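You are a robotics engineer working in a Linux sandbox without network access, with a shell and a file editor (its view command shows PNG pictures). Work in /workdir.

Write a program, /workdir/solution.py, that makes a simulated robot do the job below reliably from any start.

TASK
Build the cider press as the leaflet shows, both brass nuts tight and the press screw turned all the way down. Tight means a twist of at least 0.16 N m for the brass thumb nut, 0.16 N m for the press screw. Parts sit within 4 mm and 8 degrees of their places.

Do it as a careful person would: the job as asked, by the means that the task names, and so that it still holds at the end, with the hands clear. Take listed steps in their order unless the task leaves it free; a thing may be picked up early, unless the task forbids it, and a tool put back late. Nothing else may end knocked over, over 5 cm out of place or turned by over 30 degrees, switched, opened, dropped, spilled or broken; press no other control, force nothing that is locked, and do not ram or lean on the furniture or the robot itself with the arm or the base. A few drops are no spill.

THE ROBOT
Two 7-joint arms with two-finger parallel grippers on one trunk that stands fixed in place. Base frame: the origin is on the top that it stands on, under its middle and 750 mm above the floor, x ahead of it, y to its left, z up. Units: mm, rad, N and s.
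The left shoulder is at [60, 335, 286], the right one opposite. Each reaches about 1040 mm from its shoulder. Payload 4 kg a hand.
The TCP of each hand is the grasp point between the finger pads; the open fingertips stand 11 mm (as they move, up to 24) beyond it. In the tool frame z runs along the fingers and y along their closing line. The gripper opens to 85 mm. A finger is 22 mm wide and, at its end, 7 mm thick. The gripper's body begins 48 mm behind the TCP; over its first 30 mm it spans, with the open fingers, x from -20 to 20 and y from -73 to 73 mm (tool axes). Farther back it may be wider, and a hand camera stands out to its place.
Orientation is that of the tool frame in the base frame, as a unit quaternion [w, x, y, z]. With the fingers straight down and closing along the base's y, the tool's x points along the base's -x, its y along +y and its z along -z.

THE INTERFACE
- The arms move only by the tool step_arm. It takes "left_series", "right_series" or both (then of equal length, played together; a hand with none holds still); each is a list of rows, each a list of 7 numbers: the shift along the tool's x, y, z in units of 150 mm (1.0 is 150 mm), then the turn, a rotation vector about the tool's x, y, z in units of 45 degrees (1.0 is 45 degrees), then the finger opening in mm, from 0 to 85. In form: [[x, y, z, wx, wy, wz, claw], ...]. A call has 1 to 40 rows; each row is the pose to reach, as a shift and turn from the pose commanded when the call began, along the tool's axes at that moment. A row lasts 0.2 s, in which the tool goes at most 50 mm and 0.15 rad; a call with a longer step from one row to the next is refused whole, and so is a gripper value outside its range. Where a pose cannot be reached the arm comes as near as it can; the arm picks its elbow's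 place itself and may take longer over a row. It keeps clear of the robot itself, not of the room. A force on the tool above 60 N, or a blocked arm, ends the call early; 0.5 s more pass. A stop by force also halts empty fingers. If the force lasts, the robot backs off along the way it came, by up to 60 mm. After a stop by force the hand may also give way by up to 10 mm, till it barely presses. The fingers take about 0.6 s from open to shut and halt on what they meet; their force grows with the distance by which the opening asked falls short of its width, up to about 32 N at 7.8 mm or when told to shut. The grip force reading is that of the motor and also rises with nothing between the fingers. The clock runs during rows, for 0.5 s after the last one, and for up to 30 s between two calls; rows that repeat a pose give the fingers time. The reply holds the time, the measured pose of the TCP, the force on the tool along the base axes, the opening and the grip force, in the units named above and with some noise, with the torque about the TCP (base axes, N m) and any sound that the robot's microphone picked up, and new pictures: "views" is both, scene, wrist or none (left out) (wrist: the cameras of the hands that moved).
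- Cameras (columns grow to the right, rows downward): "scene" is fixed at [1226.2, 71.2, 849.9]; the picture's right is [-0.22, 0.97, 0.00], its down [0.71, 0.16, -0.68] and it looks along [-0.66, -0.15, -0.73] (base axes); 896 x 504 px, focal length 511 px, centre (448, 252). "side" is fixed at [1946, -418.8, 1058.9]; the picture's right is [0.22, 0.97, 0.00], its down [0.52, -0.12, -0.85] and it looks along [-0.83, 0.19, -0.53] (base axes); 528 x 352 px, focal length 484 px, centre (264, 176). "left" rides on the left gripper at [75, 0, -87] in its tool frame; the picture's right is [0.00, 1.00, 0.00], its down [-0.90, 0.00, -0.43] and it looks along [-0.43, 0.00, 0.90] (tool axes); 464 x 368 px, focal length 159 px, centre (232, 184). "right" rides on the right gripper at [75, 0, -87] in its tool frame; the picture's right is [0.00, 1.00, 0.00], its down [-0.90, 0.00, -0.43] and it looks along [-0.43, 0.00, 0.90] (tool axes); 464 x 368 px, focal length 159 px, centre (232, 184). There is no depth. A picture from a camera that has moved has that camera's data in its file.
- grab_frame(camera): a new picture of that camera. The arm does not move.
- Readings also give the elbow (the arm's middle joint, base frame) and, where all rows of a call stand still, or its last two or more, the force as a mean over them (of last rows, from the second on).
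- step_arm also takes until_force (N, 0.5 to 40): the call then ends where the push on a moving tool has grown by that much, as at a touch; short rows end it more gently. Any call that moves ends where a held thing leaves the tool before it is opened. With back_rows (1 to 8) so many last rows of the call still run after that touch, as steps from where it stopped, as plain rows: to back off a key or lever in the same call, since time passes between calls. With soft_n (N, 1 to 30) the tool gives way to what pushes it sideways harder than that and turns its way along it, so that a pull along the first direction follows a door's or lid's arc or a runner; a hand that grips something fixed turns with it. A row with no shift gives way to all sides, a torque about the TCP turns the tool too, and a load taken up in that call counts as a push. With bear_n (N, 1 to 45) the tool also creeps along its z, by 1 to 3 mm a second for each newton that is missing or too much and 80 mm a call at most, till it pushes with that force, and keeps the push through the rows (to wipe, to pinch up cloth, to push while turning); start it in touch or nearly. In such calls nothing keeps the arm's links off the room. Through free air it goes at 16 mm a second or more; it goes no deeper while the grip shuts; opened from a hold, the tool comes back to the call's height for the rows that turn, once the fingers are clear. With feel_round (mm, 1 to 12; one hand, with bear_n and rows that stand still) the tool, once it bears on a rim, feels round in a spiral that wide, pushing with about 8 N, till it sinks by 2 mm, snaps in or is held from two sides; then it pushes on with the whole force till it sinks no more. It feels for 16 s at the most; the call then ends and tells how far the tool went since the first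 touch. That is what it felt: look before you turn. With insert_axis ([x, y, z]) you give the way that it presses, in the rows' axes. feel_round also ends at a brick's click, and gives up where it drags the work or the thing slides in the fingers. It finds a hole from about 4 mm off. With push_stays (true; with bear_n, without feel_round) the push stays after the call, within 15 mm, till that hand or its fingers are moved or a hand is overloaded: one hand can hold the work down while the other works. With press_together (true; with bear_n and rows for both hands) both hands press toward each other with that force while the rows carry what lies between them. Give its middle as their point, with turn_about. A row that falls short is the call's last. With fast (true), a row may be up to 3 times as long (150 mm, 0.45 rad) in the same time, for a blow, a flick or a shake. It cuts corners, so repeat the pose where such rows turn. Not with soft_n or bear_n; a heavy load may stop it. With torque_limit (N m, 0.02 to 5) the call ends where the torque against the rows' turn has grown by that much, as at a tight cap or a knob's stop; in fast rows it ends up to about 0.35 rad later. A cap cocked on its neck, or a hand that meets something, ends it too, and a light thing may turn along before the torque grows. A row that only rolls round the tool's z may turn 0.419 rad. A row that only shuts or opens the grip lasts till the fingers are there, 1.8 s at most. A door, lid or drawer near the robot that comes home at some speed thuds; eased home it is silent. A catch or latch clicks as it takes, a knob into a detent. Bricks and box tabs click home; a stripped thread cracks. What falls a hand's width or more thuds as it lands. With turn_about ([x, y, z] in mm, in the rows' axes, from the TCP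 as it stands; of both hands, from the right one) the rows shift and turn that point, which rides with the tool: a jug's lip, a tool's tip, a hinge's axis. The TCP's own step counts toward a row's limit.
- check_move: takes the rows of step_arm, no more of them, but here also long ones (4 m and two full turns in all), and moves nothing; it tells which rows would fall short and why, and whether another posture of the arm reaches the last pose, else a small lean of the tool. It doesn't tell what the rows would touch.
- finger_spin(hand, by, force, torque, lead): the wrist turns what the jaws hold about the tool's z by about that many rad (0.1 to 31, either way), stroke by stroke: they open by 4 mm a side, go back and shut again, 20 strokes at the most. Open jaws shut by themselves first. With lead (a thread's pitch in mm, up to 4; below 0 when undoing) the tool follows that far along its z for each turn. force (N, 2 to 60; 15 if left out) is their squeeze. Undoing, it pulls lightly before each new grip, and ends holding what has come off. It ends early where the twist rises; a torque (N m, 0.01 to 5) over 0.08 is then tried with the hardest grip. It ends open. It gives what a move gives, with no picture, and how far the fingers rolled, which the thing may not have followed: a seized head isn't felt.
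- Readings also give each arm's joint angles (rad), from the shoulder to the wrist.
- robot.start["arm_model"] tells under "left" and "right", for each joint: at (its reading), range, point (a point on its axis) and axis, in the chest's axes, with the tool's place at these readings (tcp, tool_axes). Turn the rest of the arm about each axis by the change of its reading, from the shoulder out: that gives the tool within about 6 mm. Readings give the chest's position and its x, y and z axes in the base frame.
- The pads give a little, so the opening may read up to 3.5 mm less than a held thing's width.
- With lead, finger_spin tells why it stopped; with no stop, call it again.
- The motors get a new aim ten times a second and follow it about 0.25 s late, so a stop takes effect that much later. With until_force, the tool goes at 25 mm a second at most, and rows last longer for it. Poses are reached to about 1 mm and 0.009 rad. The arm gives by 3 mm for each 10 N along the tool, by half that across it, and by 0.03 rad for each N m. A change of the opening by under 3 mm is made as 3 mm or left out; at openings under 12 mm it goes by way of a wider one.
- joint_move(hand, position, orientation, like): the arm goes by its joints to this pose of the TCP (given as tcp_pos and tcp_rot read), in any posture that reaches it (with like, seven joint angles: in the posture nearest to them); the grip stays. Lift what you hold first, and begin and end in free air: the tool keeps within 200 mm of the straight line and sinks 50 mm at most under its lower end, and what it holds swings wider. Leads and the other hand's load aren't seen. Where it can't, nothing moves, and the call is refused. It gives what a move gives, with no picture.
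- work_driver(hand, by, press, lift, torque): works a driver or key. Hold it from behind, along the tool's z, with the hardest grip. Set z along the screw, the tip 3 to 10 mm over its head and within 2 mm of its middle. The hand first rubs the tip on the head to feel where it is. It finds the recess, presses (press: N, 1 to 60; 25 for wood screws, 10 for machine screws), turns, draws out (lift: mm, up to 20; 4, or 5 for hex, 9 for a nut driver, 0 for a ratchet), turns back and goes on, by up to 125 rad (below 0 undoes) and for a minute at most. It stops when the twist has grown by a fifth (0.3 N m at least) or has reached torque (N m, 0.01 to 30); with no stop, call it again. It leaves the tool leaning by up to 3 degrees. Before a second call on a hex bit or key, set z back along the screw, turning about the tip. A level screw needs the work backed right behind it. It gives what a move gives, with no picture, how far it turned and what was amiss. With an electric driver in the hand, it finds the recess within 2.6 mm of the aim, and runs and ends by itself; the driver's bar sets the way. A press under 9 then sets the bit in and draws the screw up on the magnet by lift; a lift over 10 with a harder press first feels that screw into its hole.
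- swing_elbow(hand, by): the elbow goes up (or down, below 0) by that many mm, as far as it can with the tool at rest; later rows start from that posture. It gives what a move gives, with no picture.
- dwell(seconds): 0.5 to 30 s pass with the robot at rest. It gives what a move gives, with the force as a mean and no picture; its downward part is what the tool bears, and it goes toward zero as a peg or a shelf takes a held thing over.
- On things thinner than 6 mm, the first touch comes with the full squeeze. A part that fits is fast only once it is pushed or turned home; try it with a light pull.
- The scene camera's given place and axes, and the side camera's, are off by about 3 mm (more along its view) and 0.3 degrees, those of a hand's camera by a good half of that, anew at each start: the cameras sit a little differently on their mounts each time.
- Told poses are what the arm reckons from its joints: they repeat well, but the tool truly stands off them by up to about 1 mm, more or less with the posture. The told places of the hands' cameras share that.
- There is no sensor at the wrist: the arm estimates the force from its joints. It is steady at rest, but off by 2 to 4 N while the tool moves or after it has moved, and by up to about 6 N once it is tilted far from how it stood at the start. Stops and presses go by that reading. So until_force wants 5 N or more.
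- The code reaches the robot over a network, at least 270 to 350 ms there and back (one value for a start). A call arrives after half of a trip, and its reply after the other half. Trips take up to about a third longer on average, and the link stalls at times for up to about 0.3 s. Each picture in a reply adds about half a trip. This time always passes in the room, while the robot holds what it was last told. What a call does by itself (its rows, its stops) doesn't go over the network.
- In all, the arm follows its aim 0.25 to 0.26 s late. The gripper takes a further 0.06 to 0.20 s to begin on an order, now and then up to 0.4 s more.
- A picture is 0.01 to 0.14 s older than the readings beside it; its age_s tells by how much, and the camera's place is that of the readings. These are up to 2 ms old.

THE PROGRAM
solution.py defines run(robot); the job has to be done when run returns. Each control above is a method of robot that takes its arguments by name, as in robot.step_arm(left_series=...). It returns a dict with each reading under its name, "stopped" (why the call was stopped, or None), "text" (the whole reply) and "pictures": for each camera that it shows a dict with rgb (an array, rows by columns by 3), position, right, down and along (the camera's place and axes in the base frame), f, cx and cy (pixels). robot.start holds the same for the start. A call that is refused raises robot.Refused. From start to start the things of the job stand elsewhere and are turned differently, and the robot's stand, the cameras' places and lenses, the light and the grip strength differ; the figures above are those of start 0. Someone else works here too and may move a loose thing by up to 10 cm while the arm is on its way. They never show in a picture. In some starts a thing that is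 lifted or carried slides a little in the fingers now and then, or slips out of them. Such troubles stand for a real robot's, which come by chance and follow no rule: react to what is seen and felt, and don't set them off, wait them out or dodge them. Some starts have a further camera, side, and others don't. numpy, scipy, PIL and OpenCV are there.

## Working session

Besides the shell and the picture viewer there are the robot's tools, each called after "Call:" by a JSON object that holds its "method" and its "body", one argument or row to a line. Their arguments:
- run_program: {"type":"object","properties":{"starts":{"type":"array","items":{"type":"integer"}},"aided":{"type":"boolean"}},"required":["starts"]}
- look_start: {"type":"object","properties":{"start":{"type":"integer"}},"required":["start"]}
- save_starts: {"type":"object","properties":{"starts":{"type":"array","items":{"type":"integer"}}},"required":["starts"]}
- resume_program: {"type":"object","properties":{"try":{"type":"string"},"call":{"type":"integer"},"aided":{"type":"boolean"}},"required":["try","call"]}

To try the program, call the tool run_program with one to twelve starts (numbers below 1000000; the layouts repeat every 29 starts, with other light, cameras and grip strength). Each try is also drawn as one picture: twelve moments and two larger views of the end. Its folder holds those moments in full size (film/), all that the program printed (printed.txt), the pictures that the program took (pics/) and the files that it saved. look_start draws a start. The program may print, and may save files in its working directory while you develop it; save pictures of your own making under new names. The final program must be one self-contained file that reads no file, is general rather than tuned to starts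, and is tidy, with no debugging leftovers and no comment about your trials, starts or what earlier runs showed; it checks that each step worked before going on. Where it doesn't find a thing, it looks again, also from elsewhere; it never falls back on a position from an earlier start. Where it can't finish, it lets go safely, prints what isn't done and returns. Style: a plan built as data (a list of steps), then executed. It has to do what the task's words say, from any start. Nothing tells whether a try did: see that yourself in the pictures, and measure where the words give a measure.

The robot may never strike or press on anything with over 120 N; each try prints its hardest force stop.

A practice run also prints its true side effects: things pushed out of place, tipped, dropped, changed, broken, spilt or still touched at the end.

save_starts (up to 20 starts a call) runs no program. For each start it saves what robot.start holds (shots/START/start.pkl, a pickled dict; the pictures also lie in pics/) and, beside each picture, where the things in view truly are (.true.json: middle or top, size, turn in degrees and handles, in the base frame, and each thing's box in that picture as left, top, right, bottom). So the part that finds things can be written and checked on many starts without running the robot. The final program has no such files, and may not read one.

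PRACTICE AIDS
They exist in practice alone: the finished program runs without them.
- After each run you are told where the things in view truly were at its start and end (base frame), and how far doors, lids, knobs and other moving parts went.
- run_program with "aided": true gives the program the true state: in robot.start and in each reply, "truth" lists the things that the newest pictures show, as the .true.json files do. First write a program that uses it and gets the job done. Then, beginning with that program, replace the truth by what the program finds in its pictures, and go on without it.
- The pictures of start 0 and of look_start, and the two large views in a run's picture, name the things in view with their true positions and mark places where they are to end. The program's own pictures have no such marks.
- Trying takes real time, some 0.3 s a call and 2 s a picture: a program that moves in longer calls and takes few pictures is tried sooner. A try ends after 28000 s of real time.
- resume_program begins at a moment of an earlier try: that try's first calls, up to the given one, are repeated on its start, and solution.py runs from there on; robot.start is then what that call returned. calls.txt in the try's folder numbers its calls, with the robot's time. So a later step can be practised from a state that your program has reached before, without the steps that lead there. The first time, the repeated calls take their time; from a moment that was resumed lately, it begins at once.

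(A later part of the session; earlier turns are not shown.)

```bash
cd /workdir && cat src/80_build.py
```

```text
# ---------------------------------------------------------------- building

HOVER = 10.0
TRIES = 4
PECKS = np.r_[circle(1.1, all_round(6)[[0, 3, 1, 4, 2, 5]]), circle(2.3, all_round(10))]

# Seat is the part's pose in the press, and guide the thing that it is sighted against. The other numbers are heights
# over the seat: where the way in begins, where the hand lets go, and how much higher it may come to a stop.
Place = namedtuple("Place", "title kind seat guide mouth let_go slack most_lean", defaults=(0.0, 5.0, MOST_LEAN))
# Seat is the part's pose when it is all the way down, and travel how far the thread takes it.
Tighten = namedtuple("Tighten", "title kind seat travel pitch torque")


class Builder(Worker):
    """Carries out the steps of a plan."""

    def __init__(self, robot, plan):
        super().__init__(robot)
        self.to_do = list(plan)

    @property
    def wanted(self):
        return [step.kind for step in self.to_do if isinstance(step, Place)]

    @property
    def ready_arms(self):
        return sorted(self.arms, key=lambda arm: arm is not self.arm)

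    def examine(self, kind):
        """A loose thing of this kind. Unless the rack holds it in place, it is looked at closely from two sides."""
        bench = self.bench
        kinds = next(kinds for kinds in LOOK_ALIKES if kind in kinds)
        for thing in sorted((thing for thing in bench.loose if thing.kind in kinds), key=lambda thing: thing.kind is not kind):
            if bench.rack_place(thing.kind, thing.pose) is not None:
                return thing
            views = self.close_views(thing.core, 120 + kind.size / 2, thing)
            fit = best_of(locate(other, thing.core, views, bench, thing) for other in kinds)
            if fit.support < CLEAR:
                bench.loose.remove(thing)
                raise Trouble(f"the {thing.kind.name} is no longer where it was")
            thing.kind, thing.pose = fit.kind, fit.pose
            if fit.kind is kind:
                return thing
        raise Trouble(f"no {kind.name} was found")

    def take_hold(self, thing, transfer):
        """Comes up to the thing, makes sure that it is still there, and shuts the fingers on it."""
        self.use(transfer.arm)
        arm = self.arm
        arm.opening = transfer.opening
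        self.travel(thing.pose @ transfer.grasp @ shift(0, 0, -APPROACH))
        if self.bench.rack_place(thing.kind, thing.pose) is None:
            fit = refit(thing.kind, thing.pose, [arm.look()], self.bench, thing)
            if fit.support < FAINT:
                raise Trouble(f"the {thing.kind.name} is no longer where it was")
            thing.pose = fit.pose
        hand = thing.pose @ transfer.grasp
        arm.creep(hand @ shift(0, 0, 10 - APPROACH), hand)
        arm.grip(0)
        if not -4 < arm.width - transfer.width < (7 if thing.kind is SCREW else 3):
            arm.grip(transfer.opening)
            raise Trouble(f"the fingers did not shut on the {thing.kind.name} as they should")

    def pick_up(self, thing, transfer):
        try:
            self.take_hold(thing, transfer)
        finally:
            self.bench.loose.remove(thing)
        arm = self.arm
        off = untwist(inverse(arm.pose) @ thing.pose @ transfer.grasp) * (1, 0, 1, 0, 1, 0)
        arm.load = Load(thing.kind, twist(off) @ inverse(transfer.grasp), arm.width, thing.pose)
        arm.creep(shift(0, 0, APPROACH) @ arm.aim)

    def see_load(self, view):
        """Finds how the part now sits in the fingers."""
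        arm, load = self.arm, self.arm.load
        pads = arm.pose @ shift(0, 0, fingertip(load.width) - 8)
        play = (1.5, 0.3, 1e-2, 1e-3, 0.02, 0.03 if load.kind is BEAM else 1e-3)
        fit = refine(load.kind, arm.pose @ load.pose, [view], play, pivot=pads)
        if fit.support > FAINT:
            arm.load = load._replace(pose=inverse(arm.pose) @ fit.pose)

    def see_guide(self, kind, view):
        """How far what the part goes onto stands from where it was taken to be."""
        bench, arm = self.bench, self.arm
        if kind is BASE:
            sighted = fit_sieve([view], bench.press, arm.mount, 5)
            return sighted[0] @ inverse(bench.press) if sighted else np.eye(4)
        guide = next(thing for thing in bench.seated if thing.kind is kind)
        screens = bench.screens(guide) + [Thing(arm.load.kind, arm.pose @ arm.load.pose)]
        fit = refine(kind, guide.pose, [view], LEVEL_PLAY, screens)
        return fit.pose @ inverse(guide.pose) if fit.support > FAINT else np.eye(4)

    def work_in(self, goal, low_enough):
        """Lowers the part to its goal; where it meets a rim, tries a little to each side. Tells whether it got there."""
        arm = self.arm
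        hand = goal @ inverse(arm.load.pose)
        offset, lowest = np.zeros(3), np.inf
        arm.creep(shift(0, 0, arm.aim[2, 3] - hand[2, 3] - 3) @ hand)
        while True:
            arm.feel(shift(offset - 5 * Z) @ hand)
            height = arm.pose[2, 3] - hand[2, 3]
            if height < low_enough:
                return True
            if height < lowest - 2.5:
                lowest, offsets = height, iter(offset + PECKS)
            backed_off = shift(offset + (height + 4) * Z) @ hand
            offset = next(offsets, None)
            if offset is None:
                return False
            arm.move(backed_off, shift(offset + (height + 4) * Z) @ hand, stride=4.0)

    def let_go(self):
        arm = self.arm
        width, arm.load = arm.load.width, None
        arm.grip(width + LET_GO_BY)
        arm.creep(arm.aim @ shift(0, 0, -APPROACH))

    def set_down(self, goal):
        """Puts the part down on the bench."""
        arm, kind = self.arm, self.arm.load.kind
        self.travel(shift(0, 0, APPROACH) @ goal @ inverse(arm.load.pose))
        self.see_load(arm.look())
        self.work_in(goal, 10.0)
        self.let_go()
        self.bench.loose.insert(0, Thing(kind, goal))

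    def see_seated(self, thing, views, rises=(0,)):
        """The best fit of a part on its seat or this far above it, however it is turned."""
        screens = self.bench.screens(thing)
        spins = (0, 20 * DEG, -20 * DEG) if thing.kind is SCREW else (0,)
        play = (1.5, 1.5, 1e-3 if len(views) == 1 else 2, 0.01, 0.01, 0.1)
        return best_of(refine(thing.kind, shift(0, 0, rise) @ thing.pose @ turn(Z * spin), views, play, screens)
                       for rise in rises for spin in spins)

    def is_seated(self, thing):
        """Whether the pictures show the part on its seat: from where the hand is, else from two more sides."""
        def agrees(fit):
            return fit.support > CLEAR and np.linalg.norm(carry(fit.pose, thing.kind.core) - thing.core) < 3

        views = [self.arm.look()]
        if agrees(self.see_seated(thing, views)):
            return True
        for _ in range(2):
            views.append(self.look_at(carry(thing.pose, thing.kind.bounds.high * Z), 150, views, ignore=thing))
        return agrees(self.see_seated(thing, views, np.arange(0, 25, 4)))

    def place(self, step):
        """Fetches a part, by way of a resting place if it lies awkwardly, and puts it on its seat."""
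        bench = self.bench
        for _ in range(4):
            thing = self.examine(step.kind)
            goals = shift(0, 0, step.let_go) @ bench.press @ step.seat @ step.kind.fits
            transfer = plan_transfer(thing, goals, bench, self.ready_arms, step.most_lean, step.mouth - step.let_go + HOVER)
            if transfer:
                break
            rests = (np.array(poses) for poses in resting_places(thing, bench, self.arms) if poses)
            transfer = next(filter(None, (plan_transfer(thing, poses, bench, self.ready_arms) for poses in rests)), None)
            if not transfer:
                raise Trouble(f"there is no way to take the {step.kind.name}")
            self.pick_up(thing, transfer)
            self.set_down(transfer.goal)
        else:
            raise Trouble(f"the {step.kind.name} could not be stood upright")
        self.pick_up(thing, transfer)
        arm = self.arm
        self.travel(shift(0, 0, step.mouth - step.let_go + HOVER) @ transfer.goal @ inverse(arm.load.pose))
        view = arm.look()
        self.see_load(view)
        goal = self.see_guide(step.guide, view) @ transfer.goal
        if not self.work_in(goal, step.slack):
            raise Trouble(f"the {step.kind.name} does not go in")
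        self.let_go()
        thing.pose = shift(0, 0, -step.let_go) @ goal
        bench.seated.append(thing)
        if not self.is_seated(thing):
            bench.seated.remove(thing)
            raise Trouble(f"the {step.kind.name} is not on its seat")

    def tighten(self, step):
        """Turns a part down its thread until it resists with the torque asked."""
        bench = self.bench
        seat = bench.press @ step.seat
        thing = min((thing for thing in bench.seated if thing.kind is step.kind),
                    key=lambda thing: np.linalg.norm(thing.pose[:3, 3] - seat[:3, 3]))
        transfer = plan_transfer(thing, thing.pose[None], bench, self.ready_arms, 0.0)
        if not transfer:
            raise Trouble(f"there is no way to take the {step.kind.name}")
        self.take_hold(thing, transfer)
        arm = self.arm
        arm.feel(shift(0, 0, -4) @ arm.aim, 6)
        start = arm.pose[2, 3]
        while True:
            arm.follow(self.robot.finger_spin(hand=arm.side, by=31, force=15, torque=step.torque, lead=step.pitch))
            if arm.reply["stopped"] or start - arm.pose[2, 3] > step.travel + 5:
                break
        outcome, arm.opening = arm.reply["stopped"], arm.width
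        arm.creep(shift(0, 0, APPROACH) @ arm.aim)
        if "torque" not in (outcome or ""):
            raise Trouble(f"the {step.kind.name} did not get tight")
        thing.pose = shift(0, 0, seat[2, 3] - thing.pose[2, 3]) @ thing.pose
        if not self.is_seated(thing):
            raise Trouble(f"the {step.kind.name} is not all the way down")

    def recover(self):
        """Backs out, and puts down what the hand holds where it came from."""
        arm = self.arm
        with contextlib.suppress(Trouble):
            arm.play(arm.path([arm.raised(arm.aim, arm.aim[2, 3] + APPROACH)], 8.0), until_force=25)
        if arm.is_tangled():
            self.park()
        if arm.load:
            self.set_down(arm.load.origin)

    def carry_out(self, step):
        """Tries a step several times, looking round anew in between. Tells whether it was done."""
        for attempt in range(TRIES):
            try:
                if attempt:
                    self.recover()
                    self.survey(self.wanted)
                (self.place if isinstance(step, Place) else self.tighten)(step)
                return True
            except (Trouble, self.robot.Refused) as trouble:
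                print(f"{step.title}: {trouble}")
        return False

    def build(self):
        self.survey(self.wanted, self.get_bearings())
        while self.to_do and self.carry_out(self.to_do[0]):
            self.to_do.pop(0)
        for action in [self.recover] * bool(self.to_do) + [self.park]:
            with contextlib.suppress(Trouble, self.robot.Refused):
                action()


def make_plan():
    """The leaflet's steps. The slots beside the posts come first, while the hand has most room there."""
    plan = [Place(f"set stave {number}", STAVE, turn(Z * SLOT_ANGLES[slot]) @ shift(SLOT_RADIUS, 0, SLOT_FLOOR), BASE, 88)
            for number, slot in enumerate((0, 11, 5, 6, 1, 2, 3, 4, 7, 8, 9, 10), 1)]
    plan += [Place("put the hoop over the posts", HOOP, shift(0, 0, HOOP_SEAT), BASE, POST_TOP - HOOP_SEAT, 20, 1.0),
             Place("put the plunger in", PLUNGER, shift(0, 0, SIEVE_TOP), BASE, 73),
             Place("put the cap on the plunger", CAP, shift(0, 0, 120), PLUNGER, 10, slack=4),
             Place("put the beam on the posts", BEAM, shift(0, 0, BEAM_SEAT), HOOP, POST_TOP - BEAM_SEAT)]
    for number, post in enumerate(POST_PLACES, 1):
        plan += [Place(f"put nut {number} on its post", NUT, shift(*post, 174), BEAM, 7, slack=3, most_lean=0.0),
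                 Tighten(f"tighten nut {number}", NUT, shift(*post, 165), 9, 1.25, 0.3)]
    return plan + [Place("put the screw into the beam", SCREW, shift(0, 0, 146), BEAM, 23),
                   Tighten("turn the screw down", SCREW, shift(0, 0, 137), 9, 1.5, 0.3)]


def run(robot):
    builder = Builder(robot, make_plan())
    builder.build()
    print("Not done: " + "; ".join(step.title for step in builder.to_do) if builder.to_do else "The press is built.")
```

```bash
cd /workdir && for f in src/dev_common.py src/dev_trace.py src/dev_drop.py src/dev_dropdata.py src/dev_survey.py tmp/dv.py tmp/tv.py tmp/t_s2.py tmp/t_d1.py tmp/t_d3.py tmp/t_v.py tmp/t_p.py tmp/t_h.py tmp/ut.py tmp/t_plan.py; do echo "#### $f"; cat $f; done; ls runs tmp
```

```text
#### src/dev_common.py

import pickle, time
np.set_printoptions(precision=2, suppress=True, linewidth=200)
LOG = open("log.txt", "w", buffering=1)
import builtins, traceback
def log(*a): builtins.print(*a, file=LOG)
VF = open("views.pkl", "wb")
def keep(tag, v, **k):
    pickle.dump(dict(tag=tag, told=v.told, pose=v.pose, rgb=v.rgb, hand=v.hand, f=v.focal, **k), VF); VF.flush(); return v
def dump():
    import resource
    r = resource.getrusage(resource.RUSAGE_SELF); log("cpu %.0fs mem %.0f MB" % (r.ru_utime + r.ru_stime, r.ru_maxrss / 1024))
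cv2.setNumThreads(1)
READINGS = ("time_s", "left_", "right_", "chest ")
class Proxy:
    def __init__(self, robot, first=0):
        self.r, self.n, self.Refused = robot, first, robot.Refused
        self.start = dict(robot.start)
        self.truth = self.start.get("truth")
    def __getattr__(self, name):
        def call(**k):
            out = getattr(self.r, name)(**k)
            self.n += 1
            if out.get("pictures"): self.truth = out.get("truth")
            extra = [l for l in out["text"].split("\n") if l and not l.startswith(READINGS) and "joints allow" not in l and "stops so far" not in l and "changed by as much" not in l and l != "taken" and "push on" not in l]
            if extra: log("   #%d %s t=%s" % (self.n, name, out.get("time_s")), " | ".join(extra)[:420])
            return out
        return call
def rel(press, pose): return untwist(inverse(press) @ pose) * [1,1,1,1/DEG,1/DEG,1/DEG]
#### src/dev_trace.py
T0 = time.time()
CUR = {}
def desc(kind, pose):
    B = CUR["b"].bench
    c = carry(inverse(B.press) @ pose, kind.core); ax = (inverse(B.press) @ pose)[:3]
    return "%s(%.1f,%.1f,%.1f t%.0f a%.0f y%.1f)" % (kind.name, *c, np.arccos(np.clip(ax[2, 2], -1, 1)) / DEG, heading(ax[:, 2]) / DEG, heading(ax[:, 0]) / DEG)
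def state():
    b = CUR["b"]; B = b.bench; L = b.arm.load
    ts = lambda l: [(t.kind.name, t.pose.copy()) for t in l]
    return dict(press=B.press, loose=ts(B.loose), seated=ts(B.seated), leaflet=B.leaflet.pose if B.leaflet else None, side=b.arm.side,
                load=(L.kind.name, L.pose, L.width, L.origin) if L else None, step=b.to_do[0].title if b.to_do else "", call=b.robot.n, truth=b.robot.truth,
                mounts=[a.mount for a in b.arms], left=len(b.to_do))
def wrap(owner, name, after=None, before=None):
    get, put = (owner.__getitem__, owner.__setitem__) if isinstance(owner, dict) else (lambda n: getattr(owner, n), lambda n, f: setattr(owner, n, f))
    old = get(name)
    def new(*a, **k):
        pre = before(*a, **k) if before else None
        t = time.time()
        out = old(*a, **k)
        if after: after(out, pre, time.time() - t, *a, **k)
        return out
    put(name, new)
import sys
G = globals()
def caller():
    f = sys._getframe(2)
    while f.f_code.co_name in ("new", "<lambda>", "<genexpr>", "<listcomp>", "look_at", "on_refine", "look", "best_of", "refit", "close_views", "on_locate", "on_share", "is_still_there"): f = f.f_back
    return f.f_code.co_name
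wrap(Arm, "look", lambda v, p, t, arm: keep(caller(), v, **state()))
wrap(Worker, "room_views", lambda vs, p, t, w: [keep("room", v, **state()) for v in vs])
wrap(Worker, "calibrate", lambda o, p, t, w, A: log("FIT", A.side, untwist(w.bench.press) * [1,1,1,1,1,1000], untwist(A.mount) * [1,1,1,1000,1000,1000]))
def on_survey(o, p, t, w, *a):
    B = w.bench
    log("STOCK %.0fs" % t, sum(x.kind is STAVE for x in B.loose), " ".join(desc(x.kind, x.pose) for x in B.loose if B.rack_place(x.kind, x.pose) is None), "leaflet", bool(B.leaflet), "cloth", bool(B.cloth))
wrap(Worker, "survey", on_survey)
SHARE = {}
def on_share(o, p, t, fit, *a): SHARE[fit.pose.tobytes()] = o
wrap(G, "colour_share", on_share)
def on_locate(f, p, t, kind, place, views, *a, **k):
    log("  locate", caller(), len(views), desc(kind, f.pose), "%.2f col %.2f %.1fs" % (f.support, SHARE.get(f.pose.tobytes(), 0), t))
wrap(G, "locate", on_locate)
def on_refine(f, p, t, kind, pose, views, *a, **k):
    c = caller()
    if c in ("take_hold", "see_load", "see_guide", "see_seated"):
        fr = CUR["b"].arm.pose if c in ("take_hold", "see_load") else CUR["b"].bench.press
        d = carry(f.pose, kind.core) - carry(pose, kind.core); r = untwist(f.pose @ inverse(pose))[3:] / DEG
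        log("  %s %s sup %.2f d" % (c, kind.name, f.support), fr[:3, :3].T @ d, fr[:3, :3].T @ r, len(views))
wrap(G, "refine", on_refine)
def on_sieve(o, p, t, views, press, *a):
    if caller() == "see_guide": log("  sieve", rel(press, o[0])[[0, 1, 5]] if o else None)
wrap(G, "fit_sieve", on_sieve)
def on_plan(tr, p, t, thing, goals, *a, **k):
    if not tr: return log("  plan none %.1fs" % t, len(goals))
    pk, pl = thing.pose @ tr.grasp, tr.goal @ tr.grasp
    tip = carry(tr.grasp, (0, 0, fingertip(tr.width)))
    log("  plan %s w%.0f tip" % (tr.arm.side, tr.width), tip, "lean %.0f/%.0f" % (angle_between(pk[:3, 2], -Z) / DEG, angle_between(pl[:3, 2], -Z) / DEG), "ease %.2f/%.2f" % (tr.arm.ease(pk), tr.arm.ease(pl)), "->", desc(thing.kind, tr.goal), "%.1fs" % t)
wrap(G, "plan_transfer", on_plan)
wrap(Builder, "take_hold", lambda o, p, t, b, *a: log("  width %.1f" % b.arm.width))
def on_feel(o, p, t, arm, stop, *a):
    log("  feel", "touch" if o else "free", rel(CUR["b"].bench.press, arm.pose @ arm.load.pose if arm.load else arm.pose)[:3], "left %.1f" % (arm.pose[2, 3] - stop[2, 3]), "F", arm.reply[arm.side + "_force"])
wrap(Arm, "feel", on_feel)
def on_follow(o, p, t, arm, reply, wanted=None):
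    if wanted is not None:
        e = untwist(inverse(wanted) @ arm.pose)
        if np.abs(e[:3]).max() > 1.5 or np.abs(e[3:]).max() > .02: log("    off", e[:3], e[3:] * 1000, arm.joints)
wrap(Arm, "follow", on_follow)
for name in ("place", "tighten"):
    wrap(Builder, name, before=lambda b, step: log("== %s  #%d %.0fs" % (step.title, b.robot.n, time.time() - T0)))
_print = print
def print(*a): _print(*a); log("!!", *a)
def run(robot):
    robot = Proxy(robot)
    b = CUR["b"] = Builder(robot, make_plan())
    try:
        trial(b)
        print("Not done: " + "; ".join(step.title for step in b.to_do[:2]) if b.to_do else "The press is built.")
    except Exception as e:
        log(traceback.format_exc()); _print("CRASH", repr(e)[:200])
    finally:
        log("END #%d %.0fs" % (robot.n, time.time() - T0)); dump()
def trial(b): b.build()
#### src/dev_drop.py

import random
DROP = dict(chance=lambda b: 0.0, count=0)
_travel = Worker.travel
def travel(self, goal):
    arm = self.arm
    if not (arm.load and random.random() < DROP["chance"](self)):
        return _travel(self, goal)
    def move(*stops, **k):
        del arm.move
        poses = arm.path(stops, 35.0)
        k = random.randint(min(3, len(poses) - 1), max(3, len(poses) - 3))
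        poses = poses[:min(k + 3, 40)]
        rows = [[*(m[:3] / 150).tolist(), *(m[3:] / (45 * DEG)).tolist(), 0.0 if i < k else arm.load.width + 8] for i, m in enumerate(untwist(inverse(arm.aim) @ p) for p in poses)]
        DROP["count"] += 1
        log("  DROP", arm.load.kind.name, "row", k, rel(self.bench.press, poses[min(k, len(poses) - 1)] @ arm.load.pose)[:3])
        arm.follow(self.robot.step_arm(views="none", **{arm.side + "_series": rows}))
        arm.grip(0)
    arm.move = move
    _travel(self, goal)
Worker.travel = travel
random.seed()
#### src/dev_dropdata.py

def trial(b):
    b.survey(b.wanted, b.get_bearings())
    staves = random.sample(range(12), 6)
    for i, step in enumerate(list(b.to_do)):
        if isinstance(step, Place):
            DROP["chance"] = lambda b: float(i in staves or i >= 12)
            n = DROP["count"]
            try:
                b.place(step)
            except (Trouble, b.robot.Refused) as e:
                log("!!", e)
                try:
                    at = b.arm.pose[:3, 3] * (1, 1, 0) + 30 * Z
                    DROP["chance"] = lambda b: 0
                    b.recover()
                    if DROP["count"] > n:
                        b.arm.opening = 24.0
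                        log("  AT", at)
                        vs = []
                        for _ in range(4):
                            vs.append(b.look_at(at, 230, vs, through=True))
                except (Trouble, b.robot.Refused) as e:
                    log("!!", e)
        b.to_do.pop(0)
#### src/dev_survey.py
def run(robot):
    robot = Proxy(robot)
    t0 = time.time()
    try:
        W = Worker(robot); B = W.bench
        L, R = W.arms
        B.press = find_press([View(p, hand=(a.pose, a.width) if a else None) for p, a in
             ((p, {"left": L, "right": R}.get(n)) for n, p in robot.start["pictures"].items())])
        L.opening = R.opening = 24
        W.park(); W.arm = R; W.park()
        log("parked", L.joints, R.joints, L.elbow - L.posture(L.pose).elbow, R.elbow - R.posture(R.pose).elbow)
        for v in W.room_views(): keep("room", v, truth=robot.truth)
        for A in (L, R):
            for v in W.calibrate(A): keep("cal" + A.side[0], v)
            log("FIT", A.side, untwist(B.press) * [1,1,1,1,1,1000], untwist(A.mount) * [1,1,1,1000,1000,1000], time.time() - t0)
        for at in SURVEY_TOUR:
            v = keep("sur", W.look_at(carry(B.press, (*at, 45)), 260), press=B.press)
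            A = W.arm
            log(at, A.side, rel(B.press, v.pose)[:3], A.joints, A.elbow - A.posture(A.pose).elbow, A.posture(A.pose)[2:])
        W.park()
        log("time", time.time() - t0, robot.n)
    finally: dump()
#### tmp/dv.py
import os,sys,pickle,json,time,glob; sys.path.insert(0,'/workdir/tmp')
for _f in sorted(glob.glob('/workdir/src/[1-9][0-9]_*.py')): exec(compile(open(_f).read(),_f,'exec'))
from ut import load, sheet
from PIL import Image, ImageDraw
np.set_printoptions(precision=2,suppress=True,linewidth=200)
def mk(d):
    t=d['told']; h,w=d['rgb'].shape[:2]
    v=View(dict(right=t[:3,0],down=t[:3,1],along=t[:3,2],position=t[:3,3],f=d['f'],cx=w/2,cy=h/2,rgb=d['rgb']),press=d.get('press'),hand=d['hand']); v.pose=d['pose']; v.tag=d.get('tag'); v.d=d; return v
def overlay(view,items,centre=None,half=None,size=300,screens=(),layer=None):
    # items: list of (kind,pose)
    pts=[view.project(carry(p,outline(s,p,view,screens).points)) for s,p in items]
    allp=np.concatenate(pts) if pts else np.zeros((0,2))
    if centre is None: c=(allp.min(0)+allp.max(0))/2 if len(allp) else view.middle
    else: c=view.project(centre)
    if half is None: half=max(20,np.ptp(allp,axis=0).max()*.62) if len(allp) else 100
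    k=size/2/half
    M=np.array([[k,0,size/2-k*c[0]],[0,k,size/2-k*c[1]]])
    src=view.rgb.astype('f4') if layer is None else np.dstack([view.layer(layer)*255]*3)
    im=np.clip(cv2.warpAffine(src,M,(size,size),flags=cv2.INTER_CUBIC),0,255).astype('u1')
    for i,P in enumerate(pts):
        for q in P*k+M[:,2]: cv2.circle(im,(int(q[0]*16),int(q[1]*16)),14,[(0,255,255),(255,0,255),(0,255,0),(0,80,255)][i%4],-1,cv2.LINE_AA,4)
    return im
def views_of(run):
    d=f'/workdir/runs/{run}'
    f=open((d if os.path.isdir(d) else sorted(glob.glob(d+'*'))[0])+'/views.pkl','rb'); out=[]
    while True:
        try: x=pickle.load(f)
        except Exception: break
        out+=x if isinstance(x,list) else [x]
    return [mk(v) for v in out]
def survey(run):
    V=views_of(run)
    B=Bench(); B.press=[v for v in V if 'press' in v.d][0].d['press']
    for v in V: v.press=B.press
    return B,[v for v in V if v.tag in('call','calr','sur')],[v for v in V if v.tag=='room'],V[0].d.get('truth')
RUNS=[r.split('/')[-1] for r in sorted(glob.glob('/workdir/runs/01[67]_*'))]
def desc(B,f):
    c=carry(inverse(B.press)@f.pose,f.kind.core); ax=(inverse(B.press)@f.pose)[:3]
    return "%s(%.1f,%.1f,%.1f t%.0f a%.0f y%.1f)"%(f.kind.name,*c,np.arccos(np.clip(ax[2,2],-1,1))/DEG,heading(ax[:,2])/DEG,heading(ax[:,0])/DEG)
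#### tmp/tv.py
# usage: tv.py RUN TAGREGEX STEPREGEX [half] : shows traced views with the believed things drawn
from dv import *
import re
KINDS={k.name:k for k in (STAVE,HOOP,PLUNGER,CAP,BEAM,NUT,SCREW)}
def bench_of(v):
    d=v.d; B=Bench(); B.press=d['press']
    B.loose=[Thing(KINDS[n],p) for n,p in d['loose']]; B.seated=[Thing(KINDS[n],p) for n,p in d['seated']]
    B.leaflet=Thing(LEAFLET,d['leaflet']) if d['leaflet'] is not None else None
    return B
def pick(run,tag,step):
    return [v for v in views_of(run) if re.search(tag,v.tag) and re.search(step,v.d['step'])]
if __name__=='__main__':
    V=pick(*sys.argv[1:4]); ims=[]
    for v in V:
        im=np.clip(v.rgb,0,255).astype('u1')
        ims.append(Image.fromarray(im))
    cols=2 if len(ims)<=4 else 3 if len(ims)<=9 else 4 if len(ims)<=16 else 6
    w=1480//cols
    sheet([i.resize((w,int(i.height*w/i.width)),Image.LANCZOS) for i in ims],cols,'/workdir/tmp/a.png',["%s %s #%d"%(v.tag,v.d['step'][-12:],v.d['call']) for v in V])
#### tmp/t_s2.py
from tv import *
for run in RUNS[int(sys.argv[1]):int(sys.argv[2])]:
    B,vs,room,T=survey(run); t=time.time()
    B.loose=[Thing(STAVE,B.press@p) for p in RACK_PLACES]
    B.leaflet=find_leaflet(vs+room,B); B.cloth=find_cloth(vs+room,B); out=[]
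    for kinds,n in zip(LOOK_ALIKES,(1,1,1,1,3)):
        e=len(B.loose)+n
        for place,m in likely_places(kinds[0],vs+room,B,n+2):
            if len(B.loose)>=e: break
            f=best_of(locate(k,place,vs,B) for k in kinds)
            sc=B.screens(); c=colour_share(f,best_views(vs,place+(9+f.kind.bounds.high[2])*Z,sc,4),sc)
            out.append("%s m%.2f s%.2f c%.2f"%(f.kind.name if f.support>SURE else desc(B,f),m,f.support,c))
            if f.support>SURE: B.loose.append(Thing(f.kind,f.pose))
    print(run,B.cloth and len(B.cloth.kind.solids),'%.0fs'%(time.time()-t),' | '.join(out))
#### tmp/t_d1.py
from tv import *
cv2.setNumThreads(1)
def drops(run,rx='stave'):
    V=views_of(run); log=open(f'/workdir/runs/{run}/log.txt').read()
    ats=[np.array(x.split(),float) for x in re.findall(r'AT \[(.*?)\]',log)]
    steps=[]
    for v in V:
        if v.tag=='trial' and v.d['step'] not in steps: steps.append(v.d['step'])
    for s,at in zip(steps,ats):
        if re.search(rx,s): yield s,at,[v for v in V if v.tag=='trial' and v.d['step']==s]
def truth_of(vs,name):
    out=[]
    for v in vs:
        for t in v.d['truth'] or []:
            if name in t['name'] and 'centre' in t and not any(np.linalg.norm(np.subtract(t['centre'],o['centre']))<2 for o in out): out.append(t)
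    return out
if __name__=='__main__':
  for run in sys.argv[1:]:
    old=[]
    for s,at,vs in drops(run):
        B=bench_of(vs[0]); t=time.time()
        T=[x for x in truth_of(vs,'stave') if min(np.linalg.norm(k.core-x['centre']) for k in B.loose+B.seated)>5]
        new=[x for x in T if not any(np.linalg.norm(np.subtract(x['centre'],o['centre']))<3 for o in old)]; old+=new
        print(run,s,'new:',[(carry(inverse(B.press),x['centre']).round().tolist(),x['tilt'],int(np.linalg.norm((x['centre']-at)[:2]))) for x in new])
        poses=resting_poses(STAVE,at,110,B,None); t1=time.time()
        rough=[v.coarser(at,1.8) for v in vs]
        tr=list(best_poses(STAVE,poses,rough,27)); t2=time.time(); out=[]
        for k,p in enumerate(tr):
            f=refine(STAVE,p,vs,FREE_PLAY,B.screens()); sk=carry(f.pose,STAVE.skin)
            if B.above_ground(sk).min()<-3 or B.room(np.insert(sk,3,0,1))<-5.5: continue
            d=[np.linalg.norm(carry(f.pose,STAVE.core)-x['centre']) for x in T]+[99]; j=int(np.argmin(d))
            out.append((f.support,k,d[j],'NEW' if d[j]<4 and T[j] in new else 'old' if d[j]<4 else '---',edge_shares(STAVE,f.pose[None],vs)[0],desc(B,f)))
        seen=set(); n=0
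        for o in sorted(out,key=lambda o:-o[0]):
            if (o[3]=='NEW' and 'NEW' not in seen) or (o[3]=='---' and n<1):
                print('    %s s%.2f k%d d%.0f'%(o[3],o[0],o[1],o[2]),o[4],o[5]); seen.add(o[3]); n+=o[3]=='---'
        if s.endswith('3'): print('    n',len(poses),'%.1f %.1f %.1f'%(t1-t,t2-t1,time.time()-t2))
#### tmp/t_d3.py
from t_d1 import *
import dv
TRUE=pickle.load(open('true_a.pkl','rb'))+pickle.load(open('true_b.pkl','rb'))
cor=STAVE.skin[[0,15,-1,-16]]
def dist(R,p): return np.linalg.norm(carry_each(R,cor)[:,None]-carry_each(p@STAVE.twins,cor),axis=-1).max(-1).min(-1)
GOT=[]
dv.best_of=lambda fits:(GOT.append(list(fits)),max(GOT[-1],key=lambda f:f.support))[1]
for run in sys.argv[1:]:
    prev=[]
    for s,at,vs in drops(run):
        B=bench_of(vs[0]); t=time.time()
        mine=[p for r,st,p in TRUE if r==run and st==s]
        if not mine: continue
        T=truth_of(vs,'stave'); c=carry(mine[0],STAVE.core)
        B.loose+=[Thing(STAVE,p) for p in prev+mine[1:] if min(np.linalg.norm(carry(p,STAVE.core)-x['centre']) for x in T)<4]; prev+=mine
        at=at+(c-at)*.5*(1,1,0)
        locate(STAVE,at,vs,B,spread=100); F=GOT[-1][1:]
        if not F: print(run[-1],s[-2:],'nothing'); continue
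        P=np.array([f.pose for f in F]); d=dist(P,mine[0]); m=likeness(STAVE,P,vs); sup=np.array([f.support for f in F]); col=np.array([colour_share(f,vs,B.screens()) for f in F])
        def show(mask):
            if not mask.any(): return '-'
            k=np.flatnonzero(mask)[(sup*m)[mask].argmax()]; return 's%.2f m%.2f c%.2f d%.0f'%(sup[k],m[k],col[k],d[k])
        print(run[-1],s[-2:],desc(B,Thing(STAVE,mine[0]))[5:].ljust(42),'T',show(d<5).ljust(22),'N',show((d>=5)&(d<25)).ljust(22),'F',show(d>=25).ljust(22),'%.0fs'%(time.time()-t))
#### tmp/t_v.py
from tv import *
V=views_of(sys.argv[1]); lo,hi=int(sys.argv[2]),int(sys.argv[3])
V=[v for v in V if lo<=v.d['call']<=hi]
print([(v.tag,v.d['call']) for v in V])
ims=[Image.fromarray(v.rgb) for v in V][:12]
sheet([i.resize((464,int(i.height*464/i.width)),Image.LANCZOS) for i in ims],4 if len(ims)>9 else 3,'/workdir/tmp/a.png',["%s #%d"%(v.tag,v.d['call']) for v in V][:12])
#### tmp/t_p.py
from tv import *
class Rob: pass
r=Rob(); r.start=pickle.load(open('/workdir/shots/0/start.pkl','rb'))
arms=[Arm(r,'left'),Arm(r,'right')]
v=[v for v in views_of('021_start0') if v.tag=='take_hold'][-1]; B=bench_of(v)
th=[t for t in B.loose if t.kind is SCREW][0]
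step=make_plan()[-2]
goals=B.press@step.seat@SCREW.fits
tr=plan_transfer(th,goals,B,arms,step.most_lean,33)
A=tr.arm; A.aim=shift(0,0,45)@th.pose@tr.grasp; A.joints[6]=A.posture(A.aim).roll*A.roll_sense
goal=shift(0,0,33)@tr.goal@tr.grasp
P=np.array(A.path([A.raised(A.aim,300),A.raised(goal,300),goal],35))
p=A.posture(P)
print(np.c_[P[:,:3,3],p.length,p.lean,p.bend,p.roll,A.ease(P)][::2])
print(r.start['arm_model']['left']['range'])
#### tmp/t_h.py
from tv import *
ims=[]
for run in ('021_start7','021_start1'):
    v=pick(run,'place','hoop')[0]; B=bench_of(v); L=v.d['load']
    ims.append(Image.fromarray(overlay(v,[(HOOP,v.hand[0]@L[1]),(BASE,B.press)],size=700,half=150,centre=carry(B.press,[0,0,150]))))
sheet(ims,2,'/workdir/tmp/a.png',['7','1'])
#### tmp/ut.py
import json, numpy as np, cv2, glob, pickle
from PIL import Image, ImageDraw
def load(path):
    path=path[:-4] if path.endswith('.png') else path
    d=json.load(open(path+'.json'))
    d={k:(np.array(v) if isinstance(v,list) else v) for k,v in d.items()}
    d['rgb']=np.array(Image.open(path+'.png').convert('RGB')); return d
def ray(p,u,v):
    r=p['along']+p['right']*(u-p['cx'])/p['f']+p['down']*(v-p['cy'])/p['f']; return r/np.linalg.norm(r)
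def tri(l):
    A=np.zeros((3,3));b=np.zeros(3)
    for p,u,v in l:
        r=ray(p,u,v);M=np.eye(3)-np.outer(r,r);A+=M;b+=M@p['position']
    return np.linalg.solve(A,b)
def atz(p,u,v,z):
    r=ray(p,u,v); return p['position']+r*(z-p['position'][2])/r[2]
def sheet(ims,cols,path,labels=None):
    ims=[Image.fromarray(np.asarray(i)) if not isinstance(i,Image.Image) else i for i in ims]
    w=max(i.width for i in ims);h=max(i.height for i in ims)
    W=Image.new('RGB',(w*cols,h*((len(ims)+cols-1)//cols)))
    for k,i in enumerate(ims):
        i=i.convert('RGB')
        if labels: ImageDraw.Draw(i).text((3,3),str(labels[k]),fill=(0,255,255),font_size=16,stroke_width=1,stroke_fill=(0,0,0))
        W.paste(i,((k%cols)*w,(k//cols)*h))
    W.save(path)
#### tmp/t_plan.py
from tv import *
class Rob: pass
r=Rob(); r.start=pickle.load(open('/workdir/shots/0/start.pkl','rb'))
arms=[Arm(r,'right'),Arm(r,'left')]
plan=make_plan()
def stock(run):
    d=pickle.load(open(f'/workdir/tmp/stock_{run}.pkl','rb')); B=Bench(); B.press=d['press']; B.leaflet=Thing(LEAFLET,d['leaflet'])
    if d['cloth']: B.cloth=Thing(Kind("cloth", None, [Round(72, (0, 55), at[:2]) for at in d['cloth']]), np.eye(4))
    B.loose=[Thing(KINDS[n],p) for n,p in d['loose']]; return B
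for run in RUNS[int(sys.argv[1]):int(sys.argv[2])]:
    B=stock(run); print(run)
    for step in plan:
        if not isinstance(step,Place): continue
        th=[x for x in B.loose if x.kind is step.kind]
        if not th: print('  missing',step.title); continue
        th=th[0]
        for rep in range(3):
            if not re.search(sys.argv[3],step.title): break
            t=time.time()
            goals=shift(0,0,step.let_go)@B.press@step.seat@step.kind.fits
            tr=plan_transfer(th,goals,B,arms,step.most_lean,step.mouth-step.let_go+HOVER); final=bool(tr)
            if not tr: tr=next(filter(None,(plan_transfer(th,np.array(g),B,arms) for g in resting_places(th,B,arms) if g)),None)
            if not tr: print('  NONE',desc(B,th),'%.1fs'%(time.time()-t)); break
            pk,pl=th.pose@tr.grasp,tr.goal@tr.grasp
            print('  ',desc(B,th),tr.arm.side[0],tr.width,tr.opening-tr.width,carry(tr.grasp,(0,0,fingertip(tr.width))).round(1),"lean %.0f/%.0f"%(angle_between(pk[:3,2],-Z)/DEG,angle_between(pl[:3,2],-Z)/DEG),"ease %.2f/%.2f"%(tr.arm.ease(pk),tr.arm.ease(pl)),'' if final else '-> rest','%.1fs'%(time.time()-t))
            arms.sort(key=lambda a:a is not tr.arm)
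            th.pose=tr.goal
            if final: break
        B.loose.remove(th); th.pose=B.press@step.seat; B.seated.append(th)
runs:
007_start0
008_start0
009_start0
010_start0
011_start0
012_start0
013_start0
014_start1
014_start10
014_start2
014_start3
014_start4
014_start5
014_start7
014_start8
015_start10
015_start4
016_start10
017_start29
017_start33
017_start35
017_start38
017_start41
017_start42
017_start46
017_start48
017_start52
017_start55
019_start7
020_start0
020_start2
020_start4
020_start7
021_start0
021_start1
021_start2
021_start4
021_start7
022_start0
022_start2
022_start3
022_start5
022_start8

tmp:
a.png
b.png
cal0.py
cal_left.npy
cal_right.npy
dv.py
ims0.pkl
ims5.pkl
lib0.py
m0.png
m1.png
m2.png
m3.png
m4.png
meas.py
mem.txt
o0.png
o1.png
o1.txt
o2.png
o2.txt
oak.npz
ortho.py
s1.txt
s2.txt
show.py
stock_016_start10.pkl
stock_017_start29.pkl
stock_017_start33.pkl
stock_017_start35.pkl
stock_017_start38.pkl
stock_017_start41.pkl
stock_017_start42.pkl
stock_017_start46.pkl
stock_017_start48.pkl
stock_017_start52.pkl
stock_017_start55.pkl
t_base.py
t_d0.py
t_d1.py
t_d2.py
t_d3.py
t_d4.py
t_d5.py
t_d6.py
t_dim.py
t_find.py
t_h.py
t_hold.py
t_leaf.py
t_map.py
t_ns.py
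t_p.py
t_pl.py
t_plan.py
t_rack.py
t_s2.py
t_stock.py
t_v.py
t_v2.py
true_a.pkl
true_b.pkl
tv.py
ut.py
views.py
```

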